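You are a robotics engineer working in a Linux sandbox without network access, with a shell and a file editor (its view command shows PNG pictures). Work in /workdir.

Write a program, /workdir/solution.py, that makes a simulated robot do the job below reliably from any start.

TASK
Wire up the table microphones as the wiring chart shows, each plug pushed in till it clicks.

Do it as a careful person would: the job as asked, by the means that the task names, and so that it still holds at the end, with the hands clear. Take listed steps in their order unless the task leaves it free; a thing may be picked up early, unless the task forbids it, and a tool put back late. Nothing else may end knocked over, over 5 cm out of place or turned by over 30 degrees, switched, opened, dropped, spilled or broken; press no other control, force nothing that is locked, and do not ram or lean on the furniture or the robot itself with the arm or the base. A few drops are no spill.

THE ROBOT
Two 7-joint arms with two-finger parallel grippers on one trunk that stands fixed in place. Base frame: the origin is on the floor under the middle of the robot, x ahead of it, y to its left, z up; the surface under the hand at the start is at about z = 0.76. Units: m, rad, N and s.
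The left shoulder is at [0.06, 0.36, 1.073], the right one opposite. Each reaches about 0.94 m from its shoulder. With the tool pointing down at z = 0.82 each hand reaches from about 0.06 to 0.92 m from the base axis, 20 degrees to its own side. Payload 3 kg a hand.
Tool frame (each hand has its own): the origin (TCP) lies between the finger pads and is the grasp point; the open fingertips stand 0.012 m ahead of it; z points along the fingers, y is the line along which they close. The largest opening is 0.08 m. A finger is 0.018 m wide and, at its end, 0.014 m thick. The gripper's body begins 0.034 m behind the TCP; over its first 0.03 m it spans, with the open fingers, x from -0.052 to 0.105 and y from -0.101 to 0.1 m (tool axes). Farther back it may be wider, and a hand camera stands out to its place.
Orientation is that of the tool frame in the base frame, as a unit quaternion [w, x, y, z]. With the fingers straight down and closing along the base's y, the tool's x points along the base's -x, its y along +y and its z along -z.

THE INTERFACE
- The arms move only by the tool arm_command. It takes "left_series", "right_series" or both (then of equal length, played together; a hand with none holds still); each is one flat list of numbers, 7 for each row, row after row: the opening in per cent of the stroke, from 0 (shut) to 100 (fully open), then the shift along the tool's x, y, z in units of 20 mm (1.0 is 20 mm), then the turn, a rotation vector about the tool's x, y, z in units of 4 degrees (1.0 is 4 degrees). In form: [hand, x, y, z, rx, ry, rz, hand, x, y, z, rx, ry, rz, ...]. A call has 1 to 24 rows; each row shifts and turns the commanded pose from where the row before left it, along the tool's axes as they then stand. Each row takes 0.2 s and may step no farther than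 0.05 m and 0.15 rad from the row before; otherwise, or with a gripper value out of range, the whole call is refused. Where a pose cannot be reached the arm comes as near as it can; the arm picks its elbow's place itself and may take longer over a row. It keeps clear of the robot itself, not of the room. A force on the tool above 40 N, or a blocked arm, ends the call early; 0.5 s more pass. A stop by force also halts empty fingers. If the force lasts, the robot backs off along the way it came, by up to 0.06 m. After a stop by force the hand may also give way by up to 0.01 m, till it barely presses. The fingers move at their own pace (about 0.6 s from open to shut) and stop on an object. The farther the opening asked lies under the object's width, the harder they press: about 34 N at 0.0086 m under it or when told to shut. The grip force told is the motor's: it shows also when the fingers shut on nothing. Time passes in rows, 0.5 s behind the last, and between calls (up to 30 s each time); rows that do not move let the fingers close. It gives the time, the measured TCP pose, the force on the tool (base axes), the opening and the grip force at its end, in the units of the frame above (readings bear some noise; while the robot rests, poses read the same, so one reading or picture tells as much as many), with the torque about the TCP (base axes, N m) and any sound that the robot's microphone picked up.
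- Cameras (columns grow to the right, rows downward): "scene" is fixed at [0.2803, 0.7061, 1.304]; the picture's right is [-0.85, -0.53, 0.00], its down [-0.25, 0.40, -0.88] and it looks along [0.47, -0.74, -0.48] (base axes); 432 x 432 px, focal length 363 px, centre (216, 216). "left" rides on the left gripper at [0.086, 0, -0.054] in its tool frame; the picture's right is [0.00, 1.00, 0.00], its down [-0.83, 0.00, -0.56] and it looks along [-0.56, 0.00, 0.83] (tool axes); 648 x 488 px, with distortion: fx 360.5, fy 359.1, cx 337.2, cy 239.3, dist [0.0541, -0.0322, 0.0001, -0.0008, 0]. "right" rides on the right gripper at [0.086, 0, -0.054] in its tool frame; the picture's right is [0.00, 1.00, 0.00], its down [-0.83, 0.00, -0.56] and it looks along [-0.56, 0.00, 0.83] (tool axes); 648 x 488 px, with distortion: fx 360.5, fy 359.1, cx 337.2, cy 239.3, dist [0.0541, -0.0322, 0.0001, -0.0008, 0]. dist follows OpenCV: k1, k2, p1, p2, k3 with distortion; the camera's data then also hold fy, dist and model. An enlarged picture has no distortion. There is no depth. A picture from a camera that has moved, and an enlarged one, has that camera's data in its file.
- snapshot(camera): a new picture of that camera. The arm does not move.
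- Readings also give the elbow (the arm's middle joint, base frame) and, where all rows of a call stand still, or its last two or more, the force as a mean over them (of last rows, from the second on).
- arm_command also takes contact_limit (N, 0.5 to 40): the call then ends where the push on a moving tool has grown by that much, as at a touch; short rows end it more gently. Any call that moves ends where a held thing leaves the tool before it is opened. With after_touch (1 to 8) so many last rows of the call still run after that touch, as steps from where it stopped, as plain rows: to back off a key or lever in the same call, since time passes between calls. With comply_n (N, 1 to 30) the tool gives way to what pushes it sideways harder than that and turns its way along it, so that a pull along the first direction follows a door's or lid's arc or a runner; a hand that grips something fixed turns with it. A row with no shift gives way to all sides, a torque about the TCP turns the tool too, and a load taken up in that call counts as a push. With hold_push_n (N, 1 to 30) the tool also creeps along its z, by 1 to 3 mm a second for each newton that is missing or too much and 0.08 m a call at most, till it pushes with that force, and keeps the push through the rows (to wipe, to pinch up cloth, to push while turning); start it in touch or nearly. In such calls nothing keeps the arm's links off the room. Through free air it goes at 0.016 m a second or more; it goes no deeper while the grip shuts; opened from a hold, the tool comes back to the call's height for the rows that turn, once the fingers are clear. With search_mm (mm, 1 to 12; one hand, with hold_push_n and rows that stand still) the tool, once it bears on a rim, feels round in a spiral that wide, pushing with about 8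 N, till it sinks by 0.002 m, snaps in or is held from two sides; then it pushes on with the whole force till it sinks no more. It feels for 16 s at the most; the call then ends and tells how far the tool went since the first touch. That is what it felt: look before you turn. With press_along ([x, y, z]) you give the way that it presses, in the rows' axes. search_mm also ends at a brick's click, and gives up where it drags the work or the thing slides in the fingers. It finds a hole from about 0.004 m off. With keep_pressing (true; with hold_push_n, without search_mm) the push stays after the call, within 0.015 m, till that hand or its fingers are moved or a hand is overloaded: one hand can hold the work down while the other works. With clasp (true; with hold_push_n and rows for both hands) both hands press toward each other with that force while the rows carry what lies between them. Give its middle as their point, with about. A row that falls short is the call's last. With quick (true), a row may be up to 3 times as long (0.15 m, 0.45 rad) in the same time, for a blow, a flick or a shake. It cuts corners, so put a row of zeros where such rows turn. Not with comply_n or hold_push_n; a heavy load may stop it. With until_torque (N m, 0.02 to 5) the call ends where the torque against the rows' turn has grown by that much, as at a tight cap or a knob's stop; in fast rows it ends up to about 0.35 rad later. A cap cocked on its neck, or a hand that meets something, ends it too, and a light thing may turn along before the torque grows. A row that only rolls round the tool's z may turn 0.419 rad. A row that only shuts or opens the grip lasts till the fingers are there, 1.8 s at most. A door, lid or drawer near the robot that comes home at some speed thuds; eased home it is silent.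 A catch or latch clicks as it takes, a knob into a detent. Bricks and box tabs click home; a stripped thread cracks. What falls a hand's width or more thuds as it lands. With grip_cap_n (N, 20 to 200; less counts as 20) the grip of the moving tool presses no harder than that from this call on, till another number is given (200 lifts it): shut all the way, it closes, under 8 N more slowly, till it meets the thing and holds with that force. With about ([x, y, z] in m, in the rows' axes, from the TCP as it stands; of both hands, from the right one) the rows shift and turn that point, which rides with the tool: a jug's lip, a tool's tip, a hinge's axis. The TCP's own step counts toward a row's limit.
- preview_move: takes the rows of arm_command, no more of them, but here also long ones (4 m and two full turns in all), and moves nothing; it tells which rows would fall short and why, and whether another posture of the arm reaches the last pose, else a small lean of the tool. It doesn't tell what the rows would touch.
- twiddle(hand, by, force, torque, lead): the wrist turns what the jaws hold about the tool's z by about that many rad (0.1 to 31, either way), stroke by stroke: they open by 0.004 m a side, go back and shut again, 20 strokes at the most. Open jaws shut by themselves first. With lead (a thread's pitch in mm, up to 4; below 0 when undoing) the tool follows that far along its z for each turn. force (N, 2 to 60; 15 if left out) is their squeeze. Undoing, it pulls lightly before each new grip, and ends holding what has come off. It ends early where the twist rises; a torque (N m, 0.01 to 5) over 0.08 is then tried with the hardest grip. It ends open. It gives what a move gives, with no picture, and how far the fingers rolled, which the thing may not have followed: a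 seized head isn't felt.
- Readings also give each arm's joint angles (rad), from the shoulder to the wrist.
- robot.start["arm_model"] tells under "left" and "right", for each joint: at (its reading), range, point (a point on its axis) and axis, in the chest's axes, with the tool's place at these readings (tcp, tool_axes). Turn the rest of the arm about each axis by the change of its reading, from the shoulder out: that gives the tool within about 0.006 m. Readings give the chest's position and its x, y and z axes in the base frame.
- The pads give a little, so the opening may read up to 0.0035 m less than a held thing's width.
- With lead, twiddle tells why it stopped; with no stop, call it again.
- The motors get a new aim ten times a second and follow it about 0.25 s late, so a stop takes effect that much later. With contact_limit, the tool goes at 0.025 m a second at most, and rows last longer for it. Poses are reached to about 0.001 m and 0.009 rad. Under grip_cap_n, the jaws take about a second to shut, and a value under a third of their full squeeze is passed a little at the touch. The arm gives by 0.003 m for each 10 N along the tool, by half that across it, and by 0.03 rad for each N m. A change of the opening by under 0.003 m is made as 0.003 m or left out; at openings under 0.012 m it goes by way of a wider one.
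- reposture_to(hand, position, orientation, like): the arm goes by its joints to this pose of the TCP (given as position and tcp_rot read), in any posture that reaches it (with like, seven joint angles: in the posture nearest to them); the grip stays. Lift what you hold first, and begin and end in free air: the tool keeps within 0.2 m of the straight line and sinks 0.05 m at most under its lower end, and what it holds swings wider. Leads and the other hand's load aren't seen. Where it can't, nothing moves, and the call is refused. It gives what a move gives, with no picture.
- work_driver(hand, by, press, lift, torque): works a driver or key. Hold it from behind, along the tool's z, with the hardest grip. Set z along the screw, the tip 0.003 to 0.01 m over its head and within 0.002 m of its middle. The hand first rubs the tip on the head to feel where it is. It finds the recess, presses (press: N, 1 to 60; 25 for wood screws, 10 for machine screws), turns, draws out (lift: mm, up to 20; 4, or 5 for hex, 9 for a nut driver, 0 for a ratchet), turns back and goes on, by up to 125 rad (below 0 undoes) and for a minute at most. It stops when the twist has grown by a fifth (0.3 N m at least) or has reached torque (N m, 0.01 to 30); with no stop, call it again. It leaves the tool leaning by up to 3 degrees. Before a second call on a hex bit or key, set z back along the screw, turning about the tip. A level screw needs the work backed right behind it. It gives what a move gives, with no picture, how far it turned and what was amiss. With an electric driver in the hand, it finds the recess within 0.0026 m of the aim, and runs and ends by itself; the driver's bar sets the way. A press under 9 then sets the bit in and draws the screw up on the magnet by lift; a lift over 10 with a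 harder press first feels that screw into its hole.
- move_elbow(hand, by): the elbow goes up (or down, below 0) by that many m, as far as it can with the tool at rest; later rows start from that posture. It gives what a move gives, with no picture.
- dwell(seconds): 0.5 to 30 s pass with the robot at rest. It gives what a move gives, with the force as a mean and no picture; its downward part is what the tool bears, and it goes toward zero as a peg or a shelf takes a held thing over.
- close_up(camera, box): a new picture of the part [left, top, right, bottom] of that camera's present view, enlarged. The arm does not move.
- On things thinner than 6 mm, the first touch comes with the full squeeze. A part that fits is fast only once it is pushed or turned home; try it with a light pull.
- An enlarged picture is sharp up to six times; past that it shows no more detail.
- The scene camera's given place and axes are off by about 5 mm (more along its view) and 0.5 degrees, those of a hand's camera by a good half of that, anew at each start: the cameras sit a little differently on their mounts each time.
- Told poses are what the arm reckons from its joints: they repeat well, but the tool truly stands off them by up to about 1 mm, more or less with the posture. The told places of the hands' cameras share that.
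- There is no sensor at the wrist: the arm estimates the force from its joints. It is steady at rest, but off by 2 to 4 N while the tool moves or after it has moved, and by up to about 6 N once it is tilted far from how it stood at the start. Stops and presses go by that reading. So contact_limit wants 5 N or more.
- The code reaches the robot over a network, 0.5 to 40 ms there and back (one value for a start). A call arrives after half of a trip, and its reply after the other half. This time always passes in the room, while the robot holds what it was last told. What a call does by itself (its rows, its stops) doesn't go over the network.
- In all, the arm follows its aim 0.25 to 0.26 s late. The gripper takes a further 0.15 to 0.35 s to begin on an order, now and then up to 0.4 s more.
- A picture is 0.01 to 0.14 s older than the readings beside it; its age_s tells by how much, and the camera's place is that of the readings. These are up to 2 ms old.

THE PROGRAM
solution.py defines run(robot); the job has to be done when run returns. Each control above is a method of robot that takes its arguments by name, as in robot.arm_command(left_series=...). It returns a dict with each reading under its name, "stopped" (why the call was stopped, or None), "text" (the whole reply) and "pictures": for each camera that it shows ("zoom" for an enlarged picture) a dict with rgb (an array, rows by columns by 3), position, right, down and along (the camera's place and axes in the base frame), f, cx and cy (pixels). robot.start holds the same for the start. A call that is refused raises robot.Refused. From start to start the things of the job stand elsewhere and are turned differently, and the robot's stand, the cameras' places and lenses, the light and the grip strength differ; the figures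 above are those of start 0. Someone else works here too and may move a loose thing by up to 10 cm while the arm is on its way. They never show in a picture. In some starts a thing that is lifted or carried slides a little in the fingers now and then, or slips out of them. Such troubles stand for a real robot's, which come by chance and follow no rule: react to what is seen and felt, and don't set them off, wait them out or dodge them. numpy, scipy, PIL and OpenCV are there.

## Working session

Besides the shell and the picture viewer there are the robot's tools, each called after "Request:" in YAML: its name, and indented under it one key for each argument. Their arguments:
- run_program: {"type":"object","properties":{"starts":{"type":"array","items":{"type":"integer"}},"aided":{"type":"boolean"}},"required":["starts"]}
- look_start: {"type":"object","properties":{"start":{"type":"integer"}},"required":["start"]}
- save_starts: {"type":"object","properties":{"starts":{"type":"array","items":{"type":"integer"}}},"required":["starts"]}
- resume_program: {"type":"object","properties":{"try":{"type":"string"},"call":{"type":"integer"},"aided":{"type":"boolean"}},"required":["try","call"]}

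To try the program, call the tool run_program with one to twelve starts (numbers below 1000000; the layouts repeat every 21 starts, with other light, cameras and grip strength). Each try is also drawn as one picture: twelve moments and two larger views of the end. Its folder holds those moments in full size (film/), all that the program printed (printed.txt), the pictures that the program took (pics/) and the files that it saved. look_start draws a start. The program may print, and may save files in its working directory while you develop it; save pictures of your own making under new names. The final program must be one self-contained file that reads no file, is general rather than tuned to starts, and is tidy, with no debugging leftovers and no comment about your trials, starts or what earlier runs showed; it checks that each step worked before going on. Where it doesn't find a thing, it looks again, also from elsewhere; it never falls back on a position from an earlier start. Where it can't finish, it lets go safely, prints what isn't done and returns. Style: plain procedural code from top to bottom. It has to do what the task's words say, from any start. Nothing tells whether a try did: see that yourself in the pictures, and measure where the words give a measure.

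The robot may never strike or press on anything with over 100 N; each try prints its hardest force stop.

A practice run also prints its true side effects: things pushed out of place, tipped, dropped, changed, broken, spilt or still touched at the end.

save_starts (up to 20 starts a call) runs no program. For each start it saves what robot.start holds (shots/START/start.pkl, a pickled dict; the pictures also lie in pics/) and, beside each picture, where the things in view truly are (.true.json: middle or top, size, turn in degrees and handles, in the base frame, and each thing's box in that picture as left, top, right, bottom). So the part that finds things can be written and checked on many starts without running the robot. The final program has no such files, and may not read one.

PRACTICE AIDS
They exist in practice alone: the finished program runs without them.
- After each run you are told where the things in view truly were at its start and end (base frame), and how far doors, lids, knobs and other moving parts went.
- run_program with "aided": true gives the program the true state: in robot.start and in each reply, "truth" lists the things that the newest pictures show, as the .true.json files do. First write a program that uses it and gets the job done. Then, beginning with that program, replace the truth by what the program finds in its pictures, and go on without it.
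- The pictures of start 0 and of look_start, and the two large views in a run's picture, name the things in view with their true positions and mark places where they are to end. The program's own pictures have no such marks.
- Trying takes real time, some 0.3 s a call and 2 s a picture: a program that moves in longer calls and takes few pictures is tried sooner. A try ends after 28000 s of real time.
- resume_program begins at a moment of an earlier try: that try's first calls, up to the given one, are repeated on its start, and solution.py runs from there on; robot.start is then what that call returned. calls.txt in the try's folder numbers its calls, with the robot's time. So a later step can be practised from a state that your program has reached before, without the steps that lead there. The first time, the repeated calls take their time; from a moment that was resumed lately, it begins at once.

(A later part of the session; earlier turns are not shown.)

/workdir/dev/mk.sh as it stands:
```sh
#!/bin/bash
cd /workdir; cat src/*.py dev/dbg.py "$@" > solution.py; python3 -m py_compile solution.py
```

View /workdir/v/a.png

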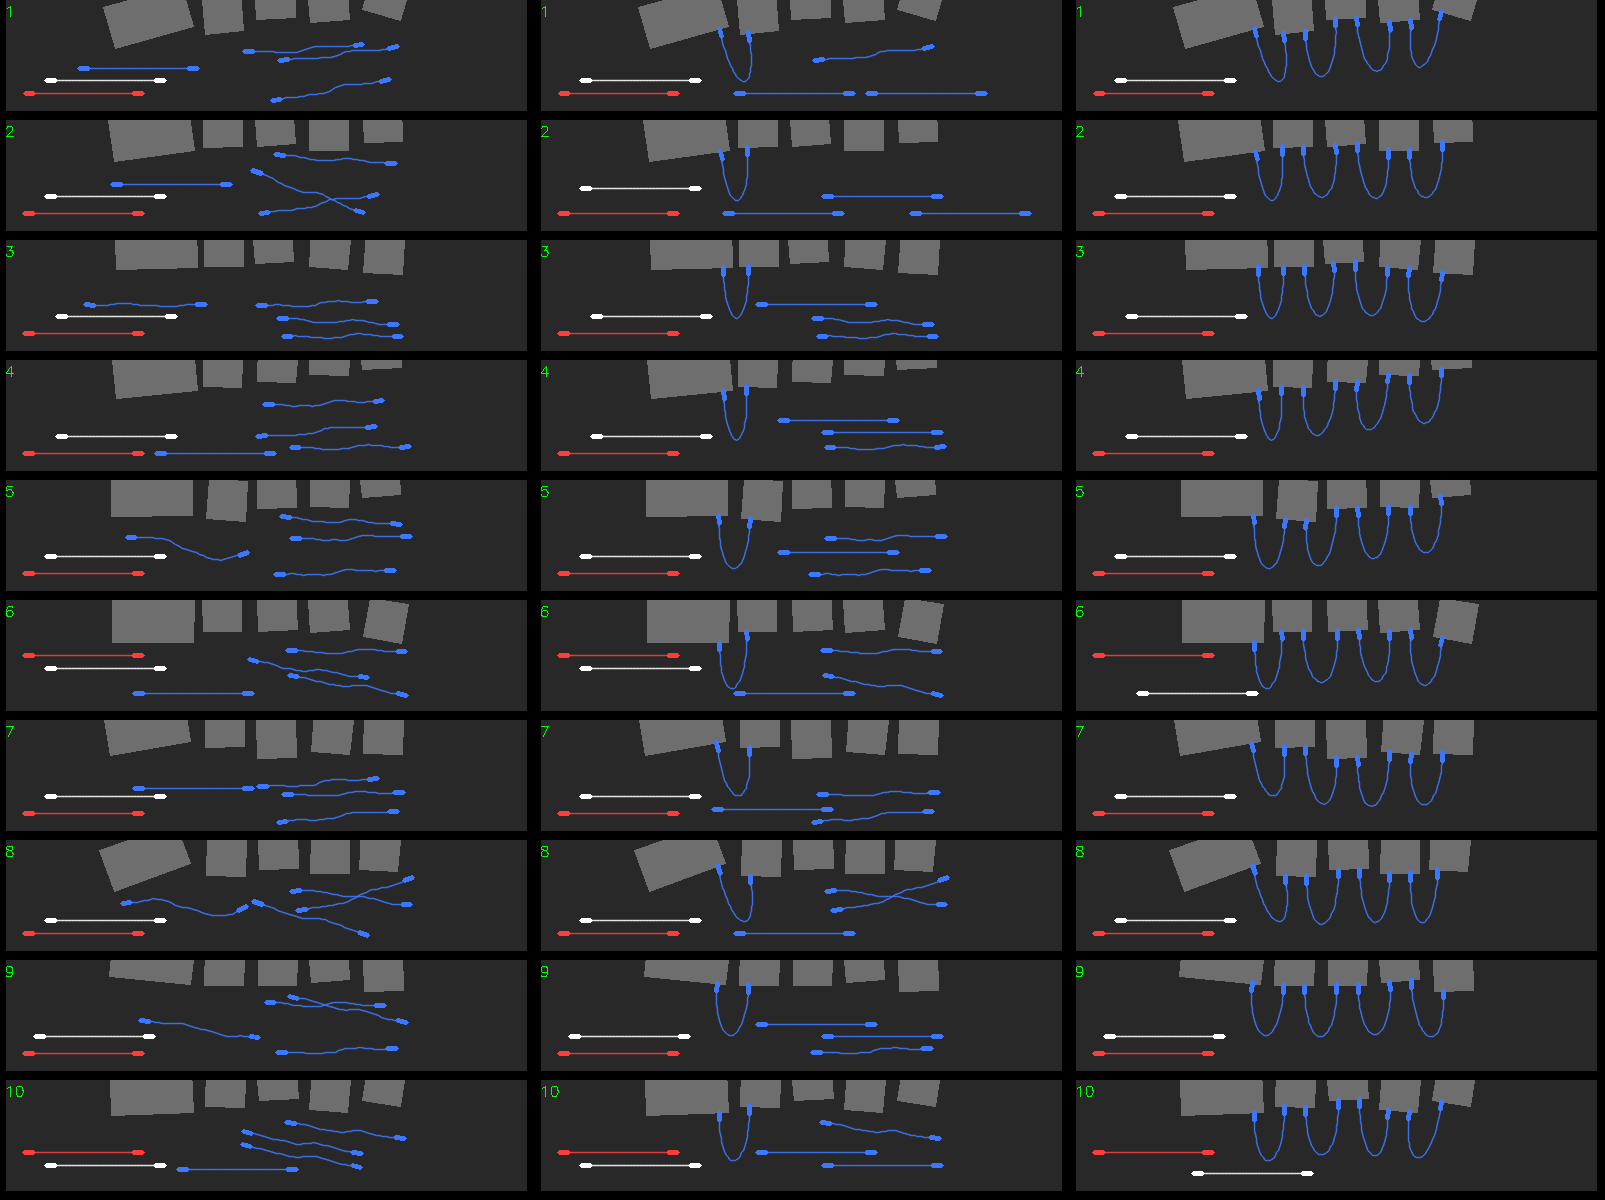

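```bash
cd /workdir && dev/mk.sh && python -m pyflakes solution.py 2>/dev/null | head
```

```text
(no output)
```

Request:
run_program:
  starts: [132,122,100,96,136,95,89,86,85,92]

```text
start 132: the program ran to its end; ended at 1343 s after 908 calls; force stops 9, the hardest at 41 N; side effects: none; picture: runs/050_start132/film.png
truly, at the start (base frame, m): red audio lead middle [0.62, 0.067, 0.763]; red audio plug middle [0.597, 0.231, 0.766], turned 7.0 degrees; red audio plug middle [0.644, -0.096, 0.766], turned -172.0 degrees; white usb lead middle [0.636, 0.179, 0.765]; white usb plug middle [0.666, 0.339, 0.766], turned -19.0 degrees; white usb plug middle [0.635, 0.018, 0.766], turned -178.0 degrees; blue network lead middle [0.644, 0.251, 0.763]; blue network plug middle [0.608, 0.411, 0.766], turned 9.0 degrees; blue network plug middle [0.68, 0.09, 0.766], turned -169.0 degrees; blue network lead middle [0.669, -0.216, 0.763]; blue network plug middle [0.696, -0.053, 0.766], turned -11.0 degrees; blue network plug middle [0.647, -0.379, 0.766], turned 174.0 degrees; blue network lead middle [0.622, -0.334, 0.763]; blue network plug middle [0.65, -0.172, 0.766], turned -10.0 degrees; blue network plug middle [0.595, -0.496, 0.766], turned 170.0 degrees; blue network lead middle [0.724, -0.331, 0.763]
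truly, at the end (base frame, m): red audio lead middle [0.698, 0.327, 0.8]; red audio plug middle [0.779, 0.285, 0.84], turned -103.0 degrees; red audio plug middle [0.79, 0.335, 0.784], turned -103.0 degrees; white usb lead middle [0.678, 0.238, 0.804]; white usb plug middle [0.768, 0.243, 0.784], turned -102.0 degrees; white usb plug middle [0.757, 0.2, 0.84], turned -107.0 degrees; blue network lead middle [0.687, 0.103, 0.775]; blue network plug middle [0.782, 0.074, 0.784], turned -91.0 degrees; blue network plug middle [0.75, 0.16, 0.784], turned -102.0 degrees; blue network lead middle [0.693, -0.037, 0.773]; blue network plug middle [0.782, 0.01, 0.784], turned -93.0 degrees; blue network plug middle [0.777, -0.094, 0.784], turned -85.0 degrees; blue network lead middle [0.68, -0.344, 0.773]; blue network plug middle [0.78, -0.312, 0.784], turned -89.0 degrees; blue network plug middle [0.754, -0.406, 0.784], turned -98.0 degrees; blue network lead middle [0.69, -0.2, 0.773]
Not plugged in till it clicked: control REC

start 122: the simulator could not run this start; take another

start 100: the program ran to its end; ended at 1096 s after 671 calls; force stops 1, the hardest at 40 N; side effects: none; picture: runs/050_start100/film.png
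truly, at the start (base frame, m): red audio lead middle [0.672, 0.164, 0.763]; red audio plug middle [0.666, 0.329, 0.766], turned 3.0 degrees; red audio plug middle [0.676, -0.001, 0.766], turned -179.0 degrees; white usb lead middle [0.705, 0.244, 0.763]; white usb plug middle [0.656, 0.399, 0.766], turned 15.0 degrees; white usb plug middle [0.76, 0.091, 0.766], turned -163.0 degrees; blue network lead middle [0.709, 0.201, 0.765]; blue network plug middle [0.703, 0.364, 0.766], turned 6.0 degrees; blue network plug middle [0.711, 0.037, 0.766], turned -176.0 degrees; blue network lead middle [0.599, -0.262, 0.763]; blue network plug middle [0.601, -0.097, 0.766], turned -1.0 degrees; blue network plug middle [0.597, -0.426, 0.766], turned 179.0 degrees; blue network lead middle [0.748, -0.212, 0.764]; blue network plug middle [0.778, -0.05, 0.766], turned -8.0 degrees; blue network plug middle [0.709, -0.372, 0.767], turned 166.0 degrees; blue network lead middle [0.722, -0.308, 0.763]
truly, at the end (base frame, m): red audio lead middle [0.689, 0.374, 0.802]; red audio plug middle [0.776, 0.348, 0.84], turned -94.0 degrees; red audio plug middle [0.779, 0.399, 0.784], turned -94.0 degrees; white usb lead middle [0.681, 0.283, 0.803]; white usb plug middle [0.766, 0.259, 0.84], turned -96.0 degrees; white usb plug middle [0.77, 0.305, 0.784], turned -94.0 degrees; blue network lead middle [0.69, 0.164, 0.772]; blue network plug middle [0.764, 0.221, 0.784], turned -96.0 degrees; blue network plug middle [0.79, 0.116, 0.784], turned -89.0 degrees; blue network lead middle [0.713, 0.009, 0.773]; blue network plug middle [0.791, 0.053, 0.784], turned -92.0 degrees; blue network plug middle [0.811, -0.037, 0.784], turned -88.0 degrees; blue network lead middle [0.713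, -0.145, 0.773]; blue network plug middle [0.81, -0.1, 0.784], turned -93.0 degrees; blue network plug middle [0.788, -0.204, 0.784], turned -82.0 degrees; blue network lead middle [0.712, -0.306, 0.777]
All leads are plugged in.

start 96: the program ran to its end; ended at 1068 s after 655 calls; force stops 3, the hardest at 54 N; side effects: none; picture: runs/050_start96/film.png
truly, at the start (base frame, m): red audio lead middle [0.622, 0.242, 0.763]; red audio plug middle [0.649, 0.404, 0.766], turned -21.0 degrees; red audio plug middle [0.621, 0.078, 0.766], turned 177.0 degrees; white usb lead middle [0.656, 0.179, 0.763]; white usb plug middle [0.665, 0.342, 0.766], turned -5.0 degrees; white usb plug middle [0.655, 0.016, 0.766], turned -180.0 degrees; blue network lead middle [0.726, 0.277, 0.763]; blue network plug middle [0.698, 0.439, 0.766], turned 10.0 degrees; blue network plug middle [0.754, 0.115, 0.766], turned -170.0 degrees; blue network lead middle [0.599, -0.274, 0.763]; blue network plug middle [0.613, -0.111, 0.766], turned -5.0 degrees; blue network plug middle [0.584, -0.438, 0.766], turned 175.0 degrees; blue network lead middle [0.724, -0.146, 0.763]; blue network plug middle [0.698, 0.015, 0.766], turned 4.0 degrees; blue network plug middle [0.757, -0.306, 0.766], turned -170.0 degrees; blue network lead middle [0.72, -0.22, 0.764]
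truly, at the end (base frame, m): red audio lead middle [0.681, 0.337, 0.802]; red audio plug middle [0.771, 0.336, 0.84], turned -78.0 degrees; red audio plug middle [0.761, 0.387, 0.784], turned -78.0 degrees; white usb lead middle [0.697, 0.248, 0.802]; white usb plug middle [0.786, 0.249, 0.84], turned -81.0 degrees; white usb plug middle [0.776, 0.293, 0.783], turned -76.0 degrees; blue network lead middle [0.706, 0.152, 0.773]; blue network plug middle [0.796, 0.211, 0.784], turned -80.0 degrees; blue network plug middle [0.792, 0.115, 0.784], turned -87.0 degrees; blue network lead middle [0.725, -0.148, 0.773]; blue network plug middle [0.797, -0.099, 0.784], turned -91.0 degrees; blue network plug middle [0.829, -0.196, 0.784], turned -91.0 degrees; blue network lead middle [0.706, 0.012, 0.773]; blue network plug middle [0.793, 0.052, 0.784], turned -92.0 degrees; blue network plug middle [0.795, -0.037, 0.784], turned -86.0 degrees; blue network lead middle [0.73, -0.296, 0.773]
All leads are plugged in.

start 136: the program ran to its end; ended at 1589 s after 953 calls; force stops 3, the hardest at 45 N; side effects: none; picture: runs/050_start136/film.png
truly, at the start (base frame, m): red audio lead middle [0.703, 0.222, 0.763]; red audio plug middle [0.668, 0.383, 0.766], turned 12.0 degrees; red audio plug middle [0.737, 0.06, 0.766], turned -168.0 degrees; white usb lead middle [0.63, 0.2, 0.763]; white usb plug middle [0.631, 0.363, 0.766], turned -1.0 degrees; white usb plug middle [0.628, 0.038, 0.766], turned 179.0 degrees; blue network lead middle [0.729, 0.028, 0.763]; blue network plug middle [0.694, 0.189, 0.766], turned 12.0 degrees; blue network plug middle [0.764, -0.133, 0.766], turned -168.0 degrees; blue network lead middle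 [0.651, -0.243, 0.763]; blue network plug middle [0.681, -0.082, 0.766], turned -11.0 degrees; blue network plug middle [0.621, -0.405, 0.766], turned 169.0 degrees; blue network lead middle [0.692, -0.246, 0.763]; blue network plug middle [0.722, -0.084, 0.766], turned -11.0 degrees; blue network plug middle [0.662, -0.407, 0.766], turned 169.0 degrees; blue network lead middle [0.728, -0.378, 0.763]
truly, at the end (base frame, m): red audio lead middle [0.677, 0.25, 0.801]; red audio plug middle [0.766, 0.235, 0.84], turned -88.0 degrees; red audio plug middle [0.765, 0.287, 0.784], turned -88.0 degrees; white usb lead middle [0.681, 0.159, 0.798]; white usb plug middle [0.768, 0.146, 0.839], turned -87.0 degrees; white usb plug middle [0.766, 0.192, 0.784], turned -89.0 degrees; blue network lead middle [0.697, 0.05, 0.772]; blue network plug middle [0.796, 0.016, 0.784], turned -87.0 degrees; blue network plug middle [0.771, 0.108, 0.784], turned -90.0 degrees; blue network lead middle [0.708, -0.396, 0.773]; blue network plug middle [0.785, -0.358, 0.784], turned -97.0 degrees; blue network plug middle [0.806, -0.454, 0.784], turned -97.0 degrees; blue network lead middle [0.72, -0.1, 0.773]; blue network plug middle [0.796, -0.046, 0.784], turned -92.0 degrees; blue network plug middle [0.819, -0.145, 0.784], turned -85.0 degrees; blue network lead middle [0.72, -0.237, 0.773]
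All leads are plugged in.

start 95: the program ran to its end; ended at 969 s after 657 calls; force stops 2, the hardest at 50 N; side effects: none; picture: runs/050_start95/film.png
truly, at the start (base frame, m): red audio lead middle [0.593, 0.236, 0.763]; red audio plug middle [0.59, 0.401, 0.766], turned 1.0 degrees; red audio plug middle [0.596, 0.071, 0.766], turned -179.0 degrees; white usb lead middle [0.639, 0.237, 0.763]; white usb plug middle [0.638, 0.399, 0.766], turned 0.0 degrees; white usb plug middle [0.64, 0.074, 0.766], turned -180.0 degrees; blue network lead middle [0.696, 0.143, 0.763]; blue network plug middle [0.687, 0.307, 0.766], turned 3.0 degrees; blue network plug middle [0.704, -0.021, 0.766], turned -177.0 degrees; blue network lead middle [0.603, -0.208, 0.763]; blue network plug middle [0.608, -0.043, 0.766], turned -1.0 degrees; blue network plug middle [0.599, -0.372, 0.766], turned 179.0 degrees; blue network lead middle [0.65, -0.177, 0.763]; blue network plug middle [0.659, -0.012, 0.766], turned -3.0 degrees; blue network plug middle [0.64, -0.341, 0.766], turned 177.0 degrees; blue network lead middle [0.725, -0.303, 0.763]
truly, at the end (base frame, m): red audio lead middle [0.662, 0.324, 0.801]; white usb lead middle [0.688, 0.24, 0.803]; white usb plug middle [0.776, 0.246, 0.84], turned -76.0 degrees; blue network lead middle [0.704, 0.147, 0.773]; blue network plug middle [0.791, 0.209, 0.784], turned -74.0 degrees; blue network plug middle [0.793, 0.116, 0.784], turned -88.0 degrees; blue network lead middle [0.715, -0.288, 0.774]; blue network plug middle [0.791, -0.256, 0.784], turned -89.0 degrees; blue network plug middle [0.815, -0.34, 0.784], turned -111.0 degrees; blue network lead middle [0.723, 0.045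, 0.774]; blue network plug middle [0.794, -0.025, 0.784], turned -96.0 degrees; blue network plug middle [0.792, 0.052, 0.784], turned -89.0 degrees; blue network lead middle [0.702, -0.135, 0.773]; blue network plug middle [0.789, -0.089, 0.784], turned -97.0 degrees; blue network plug middle [0.787, -0.194, 0.784], turned -84.0 degrees
All leads are plugged in.

start 89: the program ran to its end; ended at 1041 s after 630 calls; force stops 4, the hardest at 47 N; side effects: none; picture: runs/050_start89/film.png
truly, at the start (base frame, m): red audio lead middle [0.628, 0.073, 0.763]; red audio plug middle [0.605, 0.237, 0.766], turned 8.0 degrees; red audio plug middle [0.65, -0.09, 0.766], turned -172.0 degrees; white usb lead middle [0.695, 0.196, 0.764]; white usb plug middle [0.665, 0.356, 0.766], turned 11.0 degrees; white usb plug middle [0.73, 0.038, 0.767], turned -167.0 degrees; blue network lead middle [0.703, 0.099, 0.763]; blue network plug middle [0.705, 0.263, 0.766], turned 1.0 degrees; blue network plug middle [0.701, -0.065, 0.766], turned 180.0 degrees; blue network lead middle [0.603, -0.348, 0.763]; blue network plug middle [0.596, -0.183, 0.766], turned 2.0 degrees; blue network plug middle [0.609, -0.512, 0.766], turned -178.0 degrees; blue network lead middle [0.758, -0.365, 0.763]; blue network plug middle [0.768, -0.201, 0.766], turned -4.0 degrees; blue network plug middle [0.747, -0.529, 0.766], turned 176.0 degrees; blue network lead middle [0.707, -0.394, 0.763]
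truly, at the end (base frame, m): red audio plug middle [0.758, 0.233, 0.84], turned -90.0 degrees; white usb lead middle [0.671, 0.158, 0.804]; white usb plug middle [0.757, 0.144, 0.84], turned -91.0 degrees; white usb plug middle [0.757, 0.189, 0.784], turned -88.0 degrees; blue network lead middle [0.669, 0.056, 0.773]; blue network plug middle [0.759, 0.105, 0.784], turned -91.0 degrees; blue network plug middle [0.755, 0.011, 0.784], turned -91.0 degrees; blue network lead middle [0.703, -0.251, 0.773]; blue network plug middle [0.786, -0.204, 0.784], turned -93.0 degrees; blue network plug middle [0.794, -0.303, 0.784], turned -85.0 degrees; blue network lead middle [0.721, -0.414, 0.773]; blue network plug middle [0.797, -0.366, 0.784], turned -90.0 degrees; blue network plug middle [0.821, -0.457, 0.784], turned -84.0 degrees; blue network lead middle [0.681, -0.098, 0.773]; blue network plug middle [0.752, -0.052, 0.784], turned -94.0 degrees; blue network plug middle [0.787, -0.142, 0.784], turned -88.0 degrees
All leads are plugged in.

start 86: the program ran to its end; ended at 1053 s after 648 calls; force stops 2, the hardest at 40 N; side effects: none; picture: runs/050_start86/film.png
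truly, at the start (base frame, m): red audio lead middle [0.627, -0.005, 0.763]; red audio plug middle [0.613, 0.159, 0.766], turned 5.0 degrees; red audio plug middle [0.64, -0.169, 0.766], turned -175.0 degrees; white usb lead middle [0.654, 0.076, 0.763]; white usb plug middle [0.662, 0.238, 0.766], turned -3.0 degrees; white usb plug middle [0.646, -0.086, 0.766], turned 177.0 degrees; blue network lead middle [0.699, 0.061, 0.763]; blue network plug middle [0.701, 0.225, 0.766], turned -1.0 degrees; blue network plug middle [0.698, -0.104, 0.766], turned 179.0 degrees; blue network lead middle [0.664, -0.371, 0.764]; blue network plug middle [0.722, -0.217, 0.766], turned -20.0 degrees; blue network plug middle [0.606, -0.525, 0.767], turned 160.0 degrees; blue network lead middle [0.628, -0.4, 0.763]; blue network plug middle [0.602, -0.238, 0.766], turned 9.0 degrees; blue network plug middle [0.654, -0.563, 0.766], turned -171.0 degrees; blue network lead middle [0.763, -0.452, 0.763]
truly, at the end (base frame, m): red audio lead middle [0.666, 0.129, 0.802]; red audio plug middle [0.757, 0.122, 0.84], turned -82.0 degrees; red audio plug middle [0.749, 0.173, 0.784], turned -82.0 degrees; white usb lead middle [0.679, 0.037, 0.803]; white usb plug middle [0.767, 0.033, 0.84], turned -83.0 degrees; white usb plug middle [0.761, 0.079, 0.784], turned -82.0 degrees; blue network lead middle [0.693, -0.056, 0.773]; blue network plug middle [0.774, -0.005, 0.784], turned -82.0 degrees; blue network plug middle [0.79, -0.084, 0.784], turned -88.0 degrees; blue network lead middle [0.708, -0.197, 0.773]; blue network plug middle [0.79, -0.147, 0.784], turned -92.0 degrees; blue network plug middle [0.801, -0.246, 0.784], turned -82.0 degrees; blue network lead middle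 [0.702, -0.516, 0.773]; blue network plug middle [0.778, -0.466, 0.784], turned -89.0 degrees; blue network plug middle [0.802, -0.565, 0.784], turned -88.0 degrees; blue network lead middle [0.705, -0.346, 0.773]
All leads are plugged in.

start 85: the program did not end by itself; ended at 711 s after 410 calls; force stops 1, the hardest at 40 N; side effects: none; picture: runs/050_start85/film.png
truly, at the start (base frame, m): red audio lead middle [0.607, 0.075, 0.763]; red audio plug middle [0.603, 0.24, 0.766], turned 1.0 degrees; red audio plug middle [0.611, -0.09, 0.766], turned -179.0 degrees; white usb lead middle [0.685, 0.107, 0.763]; white usb plug middle [0.648, 0.265, 0.766], turned 8.0 degrees; white usb plug middle [0.736, -0.047, 0.766], turned -163.0 degrees; blue network lead middle [0.706, 0.009, 0.765]; blue network plug middle [0.701, 0.172, 0.766], turned 10.0 degrees; blue network plug middle [0.686, -0.154, 0.766], turned 171.0 degrees; blue network lead middle [0.731, -0.312, 0.763]; blue network plug middle [0.724, -0.148, 0.766], turned 1.0 degrees; blue network plug middle [0.743, -0.476, 0.766], turned -176.0 degrees; blue network lead middle [0.609, -0.39, 0.763]; blue network plug middle [0.58, -0.228, 0.766], turned 10.0 degrees; blue network plug middle [0.637, -0.552, 0.766], turned -170.0 degrees; blue network lead middle [0.715, -0.414, 0.763]
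truly, at the end (base frame, m): red audio lead middle [0.61, 0.362, 0.763]; red audio plug middle [0.599, 0.198, 0.766], turned 176.0 degrees; white usb lead middle [0.647, 0.281, 0.763]; white usb plug middle [0.662, 0.441, 0.766], turned 1.0 degrees; white usb plug middle [0.593, 0.129, 0.766], turned 148.0 degrees; blue network lead middle [0.69, -0.006, 0.772]; blue network plug middle [0.781, 0.045, 0.784], turned -73.0 degrees; blue network plug middle [0.777, -0.041, 0.784], turned -85.0 degrees; blue network lead middle [0.712, -0.156, 0.773]; blue network plug middle [0.782, -0.104, 0.785], turned -88.0 degrees; blue network plug middle [0.817, -0.197, 0.784], turned -85.0 degrees; blue network lead middle [0.599, -0.567, 0.763]; blue network plug middle [0.6, -0.403, 0.766], turned -1.0 degrees; blue network lead middle [0.724, -0.303, 0.773]; blue network plug middle [0.82, -0.26, 0.784], turned -89.0 degrees; blue network plug middle [0.801, -0.358, 0.784], turned -84.0 degrees

start 92: the program ran to its end; ended at 1162 s after 734 calls; force stops 3, the hardest at 40 N; side effects: none; picture: runs/050_start92/film.png
truly, at the start (base frame, m): red audio lead middle [0.607, -0.046, 0.763]; red audio plug middle [0.627, 0.117, 0.766], turned -7.0 degrees; red audio plug middle [0.587, -0.21, 0.766], turned 173.0 degrees; white usb lead middle [0.646, 0.093, 0.763]; white usb plug middle [0.636, 0.255, 0.766], turned 4.0 degrees; white usb plug middle [0.656, -0.069, 0.766], turned -176.0 degrees; blue network lead middle [0.71, 0.017, 0.763]; blue network plug middle [0.687, 0.18, 0.766], turned 8.0 degrees; blue network plug middle [0.732, -0.146, 0.766], turned -172.0 degrees; blue network lead middle [0.643, -0.366, 0.763];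 blue network plug middle [0.687, -0.208, 0.766], turned -15.0 degrees; blue network plug middle [0.599, -0.525, 0.766], turned 164.0 degrees; blue network lead middle [0.709, -0.503, 0.765]; blue network plug middle [0.675, -0.343, 0.766], turned 11.0 degrees; blue network plug middle [0.758, -0.66, 0.766], turned -157.0 degrees; blue network lead middle [0.709, -0.488, 0.763]
truly, at the end (base frame, m): red audio lead middle [0.655, 0.121, 0.8]; red audio plug middle [0.745, 0.133, 0.84], turned -69.0 degrees; red audio plug middle [0.727, 0.181, 0.784], turned -69.0 degrees; white usb lead middle [0.686, 0.035, 0.803]; white usb plug middle [0.774, 0.049, 0.84], turned -71.0 degrees; white usb plug middle [0.757, 0.09, 0.783], turned -66.0 degrees; blue network lead middle [0.692, -0.046, 0.773]; blue network plug middle [0.788, 0.013, 0.784], turned -71.0 degrees; blue network plug middle [0.77, -0.082, 0.784], turned -90.0 degrees; blue network lead middle [0.685, -0.188, 0.773]; blue network plug middle [0.767, -0.144, 0.784], turned -95.0 degrees; blue network plug middle [0.778, -0.24, 0.784], turned -87.0 degrees; blue network lead middle [0.689, -0.489, 0.773]; blue network plug middle [0.779, -0.458, 0.784], turned -91.0 degrees; blue network plug middle [0.777, -0.537, 0.784], turned -93.0 degrees; blue network lead middle [0.691, -0.345, 0.773]
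All leads are plugged in.
```

```bash
cd /workdir && cat > dev/short.sh <<'E'
#!/bin/bash
# short.sh RUNGLOB : log without the plain successful steps
python /workdir/dev/lg.py "$1" 2>/dev/null | sed -E 's/ \|side[0-9]+ -?[0-9]+,-?[0-9.]+,-?[0-9]+ sq[0-9]+:-?[0-9]+\/-?[0-9.]+\*$/ ok/; s/push ([-0-9]+:[-0-9]+ )*[-0-9]+:([-0-9]+)\*/p\2*/; s/ way[0-9]//; s/STOP\( the force on the tool passed its limit at ([0-9]+)\)/STOP\1/g; s/ sq[0-9]+:-?[0-9]+\/-?[0-9.]+( g[0-9]+)?//g' | grep -vE '^$|c[0-4] @[^ ]+( t[0-9.>]+)( ok| p[0-9]+\*)$' | cut -c1-${2:-170}
E
chmod +x dev/short.sh; dev/short.sh '050_*'
```

```text
== 050_start100
[22|8|c18] CLEAR hoist red c5 .68,.00,-88 L20 > .60,.35,-90
[65|13|c40] CLEAR hoist white c12 .66,.40,103 L10rt > .64,.60,90 |hov 0.35 w15.5
[104|18|c64] S1 IN L30b c11 @.69,.03,-58 t7.7 ok
[160|26|c107] rake c8 L .67,.22 > .62,.23
[220|37|c149] CLEAR hoist blue c8 .71,-.14,94 R10 > .65,-.25,90
[260|42|c173] hoist blue c13 .71,-.37,-98 R10rt > .69,-.54,-90
[299|47|c197] S1 OUT R30 c6 @.60,-.10,90 t7.2 ok
[431|63|c290] hoist blue c8 .69,-.54,-87 R20 > .69,-.61,-90
[470|68|c314] S2 OUT R30b c5 @.66,-.28,94 t5.8 ok
[777|84|c404] S3 OUT R20 c0 @.64,-.26,102 t4.3>5.3>7.2 |side88 0,-0.7,0 STOP40*
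[982|114|c564] REC L30 c4 @.60,.35,-88 t2.7 push 4:12 5:17 6:21 |SHOULDERS push 4:17 4:14 6:13 |TAP 4.5 True
[1041|122|c626] recorder IN L20 c0 @.59,.62,96 |FOLLOW recorder IN [[0.03, 0.066, 0.0], [0.0243, 0.0059, 0.0]] |sock -0,0,-9 t4.0 p18* |END []
== 050_start122
[22|8|c18] CLEAR hoist white c11 .61,.46,82 L20 > .64,.60,90
[64|13|c42] CLEAR hoist red c18 .61,.15,-97 L20 > .64,.67,90
[113|18|c68] rake c15 L .72,.26 > .65,.24
[135|22|c80] LINE L30b c10 @.66,.31,82 t6.4 p10*
[175|29|c111] S1 IN L30 c1 @.75,.00,-23 t7.5 |side33 -0,-0.4,-0 STOP41 ok
[254|38|c174] S2 IN R20 c5 @.67,-.35,-86 t7.0 ok
[314|46|c217] rake c6 R .58,.07 > .61,.04
[334|50|c229] rake c7 R .57,.03 > .62,.01
[354|54|c241] rake c8 R .58,.05 > .62,.02
[373|58|c252] S1 OUT R20 c8 @.64,.09,53 |sock 3,1,-1 t6.0 ok
[437|66|c298] CLEAR hoist blue c7 .59,-.43,-86 R20 > .61,-.64,-90
[477|71|c322] S2 OUT R20 c6 @.69,-.15,102 t3.9>4.9>5.6 ok
[542|79|c371] rake c5 R .70,-.28 > .65,-.29
[560|83|c383] S3 IN R20 c1 @.66,-.35,-84
== 050_start132
[21|8|c18] CLEAR hoist white c13 .63,.02,-88 L20 > .70,.55,90
[70|13|c42] CLEAR hoist red c17 .64,-.09,-83 L20 > .60,.30,-90
[112|18|c66] hoist blue c13 .61,.41,97 L10t > .64,.45,90
[150|23|c89] hoist blue c14 .64,.46,87 L10t > .64,.42,90
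[188|28|c113] LINE L30 c7 @.65,.09,-82 t5.9 p16*
[230|35|c147] S1 IN L30b c5 @.63,.39,70 t6.6 |side39 -2,-0.8,0 STOP40 |side40 6,-0.5,2 STOP40 |side41 2,0.1,0 STOP41*
[322|46|c227] S2 IN R20 c10 @.65,-.38,-94 t7.6 |side50 -1,1.0,-1 STOP40*
[379|55|c271] rake c7 R .62,.04 > .67,-.02 STOP40
[398|60|c285] S1 OUT R20 c9 @.71,.06,34 |sock 9,2,-1 w16.2 t-1.1 t-1.1 t-0.1 t-0.7 t-0.7 t-0.7 t3.6>4.5>6.9 |side64 -0,1.0,-2 STOP40 |side65 7,0.5,-3 STOP40*
[496|70|c370] CLEAR hoist blue c4 .65,-.17,82 R20 > .60,-.40,90
[716|76|c394] hoist blue c9 .73,-.17,90 R10r > .64,-.21,90
[784|82|c420] S2 OUT R20 c6 @.64,-.21,92 t6.4 |side86 -1,1.5,1 STOP40*
[843|91|c466] S3 IN R20 c0 @.66,-.41,-84 |sock 4,1,-3 t5.7 ok
[899|100|c511] S3 OUT R20 c1 @.60,-.41,92 t6.3 |side104 -1,1.3,0 STOP40 ok
[1031|118|c616] hoist white c9 .70,.55,84 L20 > .64,.55,90
[1106|130|c674] call box USB L20 c2 @.63,.49,80 t4.4 push 2:20 3:18 7:16 |SHOULDERS p10*
[1161|138|c727] REC L30 c4 @.60,.30,-92 |sock 1,-3,1 t4.0 push 3:15 4:18 4:22 |SHOULDERS push 1:18 1:21 1:21 |TAP 2.9 False push 12:5 14:7 15:9 |TAP 14.1 False push 20:1 
[1248|150|c824] move c4 .59,.57,97 L20 > .70,.55,82
[1275|155|c846] move c5 .70,.56,56 L20 > .72,.50,72
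[1300|160|c868] recorder IN L20 c0 @.73,.51,30 |FOLLOW recorder IN [[0.049, 0.061, 0.0], [0.035, 0.0025, 0.0]] |sock 2,0,-14 t6.2 p10* |END ['control REC']
== 050_start136
[21|7|c16] CLEAR hoist white c7 .63,.04,-92 L20 > .62,.18,-90
[60|11|c38] CLEAR hoist red c20 .67,.38,100 L10t > .60,.44,90
[98|15|c59] CLEAR hoist red c16 .60,.11,-90 L20 > .66,.15,-90
[135|19|c81] hoist blue c19 .77,-.14,-77 R10r > .60,.08,90
[293|38|c181] CLEAR hoist blue c8 .68,-.08,83 R20 > .61,-.32,90
[335|44|c207] S2 IN R20 c10 @.66,-.41,-98 t6.1 |side48 -1,-0.6,-1 |side49 f0.41 10,2.9,1*
[415|54|c267] rake c9 R .64,-.02 > .72,-.09
[441|59|c281] S1 OUT R20 c3 @.77,-.02,23 t6.9 |side63 -1,0.4,-0 STOP45 ok
[517|69|c344] CLEAR hoist blue c7 .61,-.65,-93 R20 > .60,-.84,-90
[558|75|c370] hoist blue c8 .71,-.54,-97 R10r > .67,-.68,-90 w15.4
[798|81|c396] S2 OUT R10 c3 @.68,-.34,94 |sock 4,3,-2 t8.0 |side85 0,0.7,0
[862|90|c444] S3 IN R20 c0 @.68,-.45,-88 t7.1 |side94 -0,-0.4,-0 STOP44*
[920|99|c489] S3 OUT R20 c2 @.60,-.51,87 |sock 5,1,-1 t8.2 |side103 -1,-0.7,-1 |side104 11,-0.1,-0 STOP40*
[1059|116|c602] CLEAR hoist red c17 .70,.48,78 L20 > .66,.50,90
[1095|120|c624] CLEAR hoist red c19 .66,.50,86 L20 > .66,.50,90
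[1131|124|c646] CLEAR hoist red c19 .66,.50,88 L20 > .67,.50,90
[1166|128|c666] CLEAR hoist red c17 .68,.50,87 L20 > .66,.50,90
[1203|132|c688] CLEAR hoist red c19 .66,.51,88 L20 > .67,.50,90
[1239|136|c710] CLEAR hoist red c17 .68,.51,88 L20 > .66,.50,90
[1272|140|c729] CLEAR hoist red c19 .66,.51,88 L20 > .66,.50,90
[1309|144|c751] CLEAR hoist red c20 .66,.51,88 L20 > .66,.50,90
[1344|148|c773] hoist white c9 .62,.52,90 L20 > .60,.05,-90
[1462|164|c858] hoist red c6 .66,.50,88 L20 > .60,.08,-90
[1507|168|c883] REC L30 c2 @.60,.41,87 t-3.1 t4.3 p14*
[1548|174|c919] recorder IN L20 c0 @.59,.08,-80 t7.2 p10* |END []
== 050_start85
[19|7|c16] CLEAR hoist red c12 .61,-.09,-90 L20 > .61,.19,-90
[62|11|c39] CLEAR hoist white c16 .65,.26,97 L10rt > .66,.45,90 |hov 0.36
[98|15|c61] S1 IN L20 c9 @.67,-.13,-77 |sock 5,0,0 t4.3>6.1 ok
[162|22|c107] rake c11 L .67,.07 > .61,.10
[180|25|c117] LINE L30b c10 @.64,.18,62 |landed 7.4 t6.7 p12*
[235|34|c160] CLEAR hoist blue c9 .64,-.55,-78 R20 > .60,-.73,-90
[275|40|c184] hoist blue c13 .73,-.15,90 R10r > .60,.02,90
[318|46|c210] S2 IN R20 c2 @.66,-.30,-67 |sock 5,0,-1 t4.0>4.9>6.3 ok
[382|55|c258] S1 OUT R20 c0 @.60,.02,113 t8.0 |side59 -0,-0.1,0 STOP40*
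[448|64|c308] S2 OUT R20 c2 @.70,-.25,97 t-1.0 t5.7 ok
== 050_start86
[22|7|c16] CLEAR hoist red c8 .64,-.17,-86 L20 > .60,.14,-90
[63|11|c37] CLEAR hoist white c9 .66,.24,86 L10t > .65,.40,90
[96|15|c55] rake c18 L .71,-.05 > .66,-.05
[114|18|c65] S1 IN L30 c11 @.65,-.11,-102 t7.5 ok
[174|25|c107] rake c14 L .70,.12 > .63,.12
[192|28|c117] LINE L30 c11 @.63,.16,93 |landed 9.1 |landed 8.8 t7.2 p11*
[253|38|c166] CLEAR hoist blue c8 .66,-.56,-80 R20 > .60,-.91,-90
[353|53|c238] S2 IN R20 c1 @.59,-.37,-108 t4.4>5.1>6.3 |side57 -2,0.8,-0 STOP40*
[418|62|c288] hoist blue c11 .75,-.62,-94 R10r > .66,-.78,-90
[458|68|c312] S2 OUT R20 c4 @.70,-.46,73 |sock 3,1,-1 t3.2>3.9>5.9 ok
[818|95|c452] S4 IN R20 c0 @.61,-.70,-94 t5.4>6.1 |side99 -1,1.0,-1 STOP40*
[917|108|c530] call box USB L20 c0 @.64,.32,83 t2.8 push 2:13 3:15 3:21 |SHOULDERS p12*
[969|115|c581] REC L30 c4 @.58,.15,-104 |hov 0.42 t6.1 p14*
[1008|121|c613] recorder IN L20 c0 @.60,.40,82 t3.0 p15* |END []
== 050_start89
[23|7|c16] CLEAR hoist red c9 .61,.24,96 L10t > .62,.57,90
[61|11|c35] CLEAR hoist white c13 .67,.36,98 L10t > .66,.50,90
[98|15|c55] hoist blue c16 .70,-.06,-84 L10r > .67,-.12,-90 w15.4
[136|19|c77] S1 IN L10 c6 @.68,-.12,-90 t2.3>4.6>6.7 ok
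[200|26|c122] LINE L30b c6 @.67,.25,66 t6.4 p11*
[241|34|c157] hoist blue c11 .75,-.53,-92 R10r > .65,-.78,-90 w15.4
[282|40|c183] S1 OUT R20 c6 @.70,-.23,92 t6.4 |side44 -0,0.8,1 STOP40 ok
[360|50|c246] S2 IN R20 c1 @.64,-.29,-74 t5.8 |side54 -2,-0.5,5 STOP47 |side55 8,1.7,1 STOP40*
[738|78|c395] S3 OUT R20 c2 @.66,-.45,82 t4.5>5.4>7.8 |side82 1,-0.6,2 |side83 10,-1.3,-1 STOP40*
[994|113|c593] recorder IN L20 c0 @.63,.52,78 t6.4 p17* |END []
== 050_start92
[20|7|c16] CLEAR hoist red c8 .63,.12,82 L20 > .60,.48,90
[56|11|c37] CLEAR hoist white c8 .66,-.07,-87 L20 > .64,.09,-90 STOP( the held thing left the tool; the commanded )
[79|15|c54] CLEAR hoist white c9 .64,.25,90 L10t > .64,.41,90
[114|19|c76] rake c15 L .73,-.06 > .68,-.07
[132|22|c86] hoist blue c12 .70,-.15,-70 R10rt > .60,-.24,-90 |hov 0.36
[172|26|c110] LINE R30 c6 @.56,.08,104 t3.5 p19*
[219|32|c144] S1 IN L30b c2 @.61,-.25,-110 |hov 0.39 t3.6>3.6>4.5>7.8 |side36 1,0.1,3 STOP40 ok
[307|42|c211] S1 OUT R20 c3 @.69,-.21,76 |sock 2,3,-3 t-0.9 t6.2 |side46 -2,-1.8,1 STOP40 |side47 6,-1.8,-2 STOP40 ok
[461|62|c337] CLEAR hoist blue c13 .76,-.66,-66 R10rt > .60,-.87,-90
[502|68|c361] S2 OUT R20 c6 @.72,-.32,92 t8.9 ok
[815|86|c453] S3 OUT R20 c1 @.60,-.55,88 |sock 3,2,-1 t7.5 ok
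[976|108|c576] call box USB L20 c1 @.62,.31,86 |sock 3,2,0 t-0.9 t-0.3 t-0.0 t-0.4 t-2.8 t-1.7 t-3.2 |LAY DOWN way3
[1042|114|c632] call box USB L20 c0 @.62,.30,87 |sock -4,-2,0 t3.8 p16*
[1121|126|c697] recorder IN L20 c0 @.59,.38,74 t5.7 p15* |END []
== 050_start95
[22|8|c18] CLEAR hoist red c8 .59,.40,90 L10t > .60,.68,90
[62|13|c40] CLEAR hoist white c11 .64,.07,-90 L20 > .64,.32,-90
[103|18|c64] rake c15 L .71,.21 > .66,.21
[159|29|c106] S1 IN L20 c2 @.71,-.02,-48 t3.4>4.3>5.6 |side33 -3,-0.2,-1 STOP50 ok
[234|38|c168] CLEAR hoist blue c8 .61,-.05,90 R10 > .60,-.41,90
[271|43|c189] S2 IN R20 c3 @.66,-.01,87 t1.9>2.0>4.8>6.2 |side47 0,0.7,0 STOP40 ok
[416|60|c301] hoist blue c8 .72,-.47,-92 R10t > .67,-.67,-90
[463|65|c327] S2 OUT R20 c3 @.65,-.35,97 |sock 3,2,-2 t7.7 ok
[641|81|c415] S3 OUT R20 c2 @.60,-.42,90 t4.6>5.9 |side85 -2,1.0,1 ok
[806|98|c522] USB L30 c5 @.64,.33,-92 t3.7 p14*
[927|119|c620] recorder IN L20 c0 @.60,.59,77 t0.7 p13* |END []
== 050_start96
[22|8|c18] CLEAR hoist red c9 .65,.40,68 L20 > .60,.67,90
[60|13|c40] CLEAR hoist white c9 .67,.34,82 L10rt > .65,.61,90 |hov 0.41 w15.6
[102|18|c64] hoist blue c13 .76,.11,-78 L10r > .66,-.05,-90
[140|23|c86] S1 IN L20 c10 @.66,-.04,-92 t6.7 ok
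[239|38|c164] CLEAR hoist blue c13 .74,-.38,-83 R10r > .65,-.61,-90 w15.6
[278|43|c188] hoist blue c9 .70,.01,92 R10r > .71,-.18,90
[316|48|c209] S1 OUT R20 c2 @.72,-.19,88 t6.1 |side52 0,-1.6,2 STOP54 ok
[522|73|c360] S2 OUT R20 c1 @.59,-.03,103 t6.6 |side77 -0,0.3,-0 STOP40*
[831|89|c455] S4 IN R20 c1 @.66,-.49,-98 t7.7 |side93 2,0.7,-1 STOP40*
[927|104|c532] call box USB L20 c1 @.64,.53,86 t0.7 push 2:18 4:20 8:12 |SHOULDERS p13*
[981|112|c585] REC L30 c4 @.59,.34,-93 |sock 3,-1,1 t2.4 p16*
[1024|119|c620] recorder IN L20 c0 @.60,.60,84 t7.0 p16* |END []
```

```bash
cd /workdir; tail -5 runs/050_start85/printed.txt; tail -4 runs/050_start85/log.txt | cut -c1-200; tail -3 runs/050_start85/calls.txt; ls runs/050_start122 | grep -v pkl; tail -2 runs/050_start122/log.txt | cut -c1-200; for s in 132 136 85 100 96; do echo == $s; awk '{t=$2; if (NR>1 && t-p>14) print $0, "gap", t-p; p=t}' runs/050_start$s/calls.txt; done
```

```text
[562|77|c395]      3 [-11.1, -13.9, -0.8] [-1.9, -1.3, 12.3] 6.6 
[564|77|c396]      4 [-9.8, -14.5, -1.2] [-1.9, -2.6, 12.6] 8.6 
[565|77|c397]      5 [-7.9, -14.4, -0.8] [-5.7, -2.5, 12.1] 7.5 
[566|77|c398]      6 [-6.4, -14.5, -1.2] [-4.2, -3.5, 11.0] 8.9 SNAP
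408 676.9 s snapshot
409 708.4 s arm_command
410 710.6 s snapshot
log.txt
pics
printed.txt
solution.py
[560|83|c383] SCAN ['seat 2 OUT', 'seat 3 IN'] ['seat 2 OUT'] 1 1 [[6, 30, 0], [2, 34, 0]]
[560|83|c383]  STEP S3 IN R20 c1 @0.66,-0.35,-84 of [[0.7, 'g_up']]
== 132
382 551.9 s arm_command gap 19.6
385 584.8 s arm_command gap 20.1
387 616.8 s arm_command gap 31.3
389 646.7 s arm_command gap 27.8
391 681.6 s arm_command gap 31.3
393 715.5 s arm_command gap 31.3
395 752.9 s arm_command gap 33.9
== 136
384 617.0 s arm_command gap 18.4
387 662.5 s arm_command gap 32.6
389 696.1 s arm_command gap 31.3
391 728.6 s arm_command gap 31.3
393 764.6 s arm_command gap 31.3
395 797.8 s arm_command gap 31.3
== 85
403 605.2 s arm_command gap 31.5
405 638.0 s arm_command gap 31.5
407 672.3 s arm_command gap 31.6
409 708.4 s arm_command gap 31.5
== 100
381 591.5 s arm_command gap 31.6
390 675.8 s arm_command gap 14.6
395 729.6 s arm_command gap 14.2
396 763.2 s arm_command gap 33.6
== 96
397 596.4 s arm_command gap 16.8
400 636.1 s arm_command gap 26.8
402 668.2 s arm_command gap 31.5
404 701.2 s arm_command gap 31.5
406 734.5 s arm_command gap 31.5
408 769.4 s arm_command gap 32.1
```

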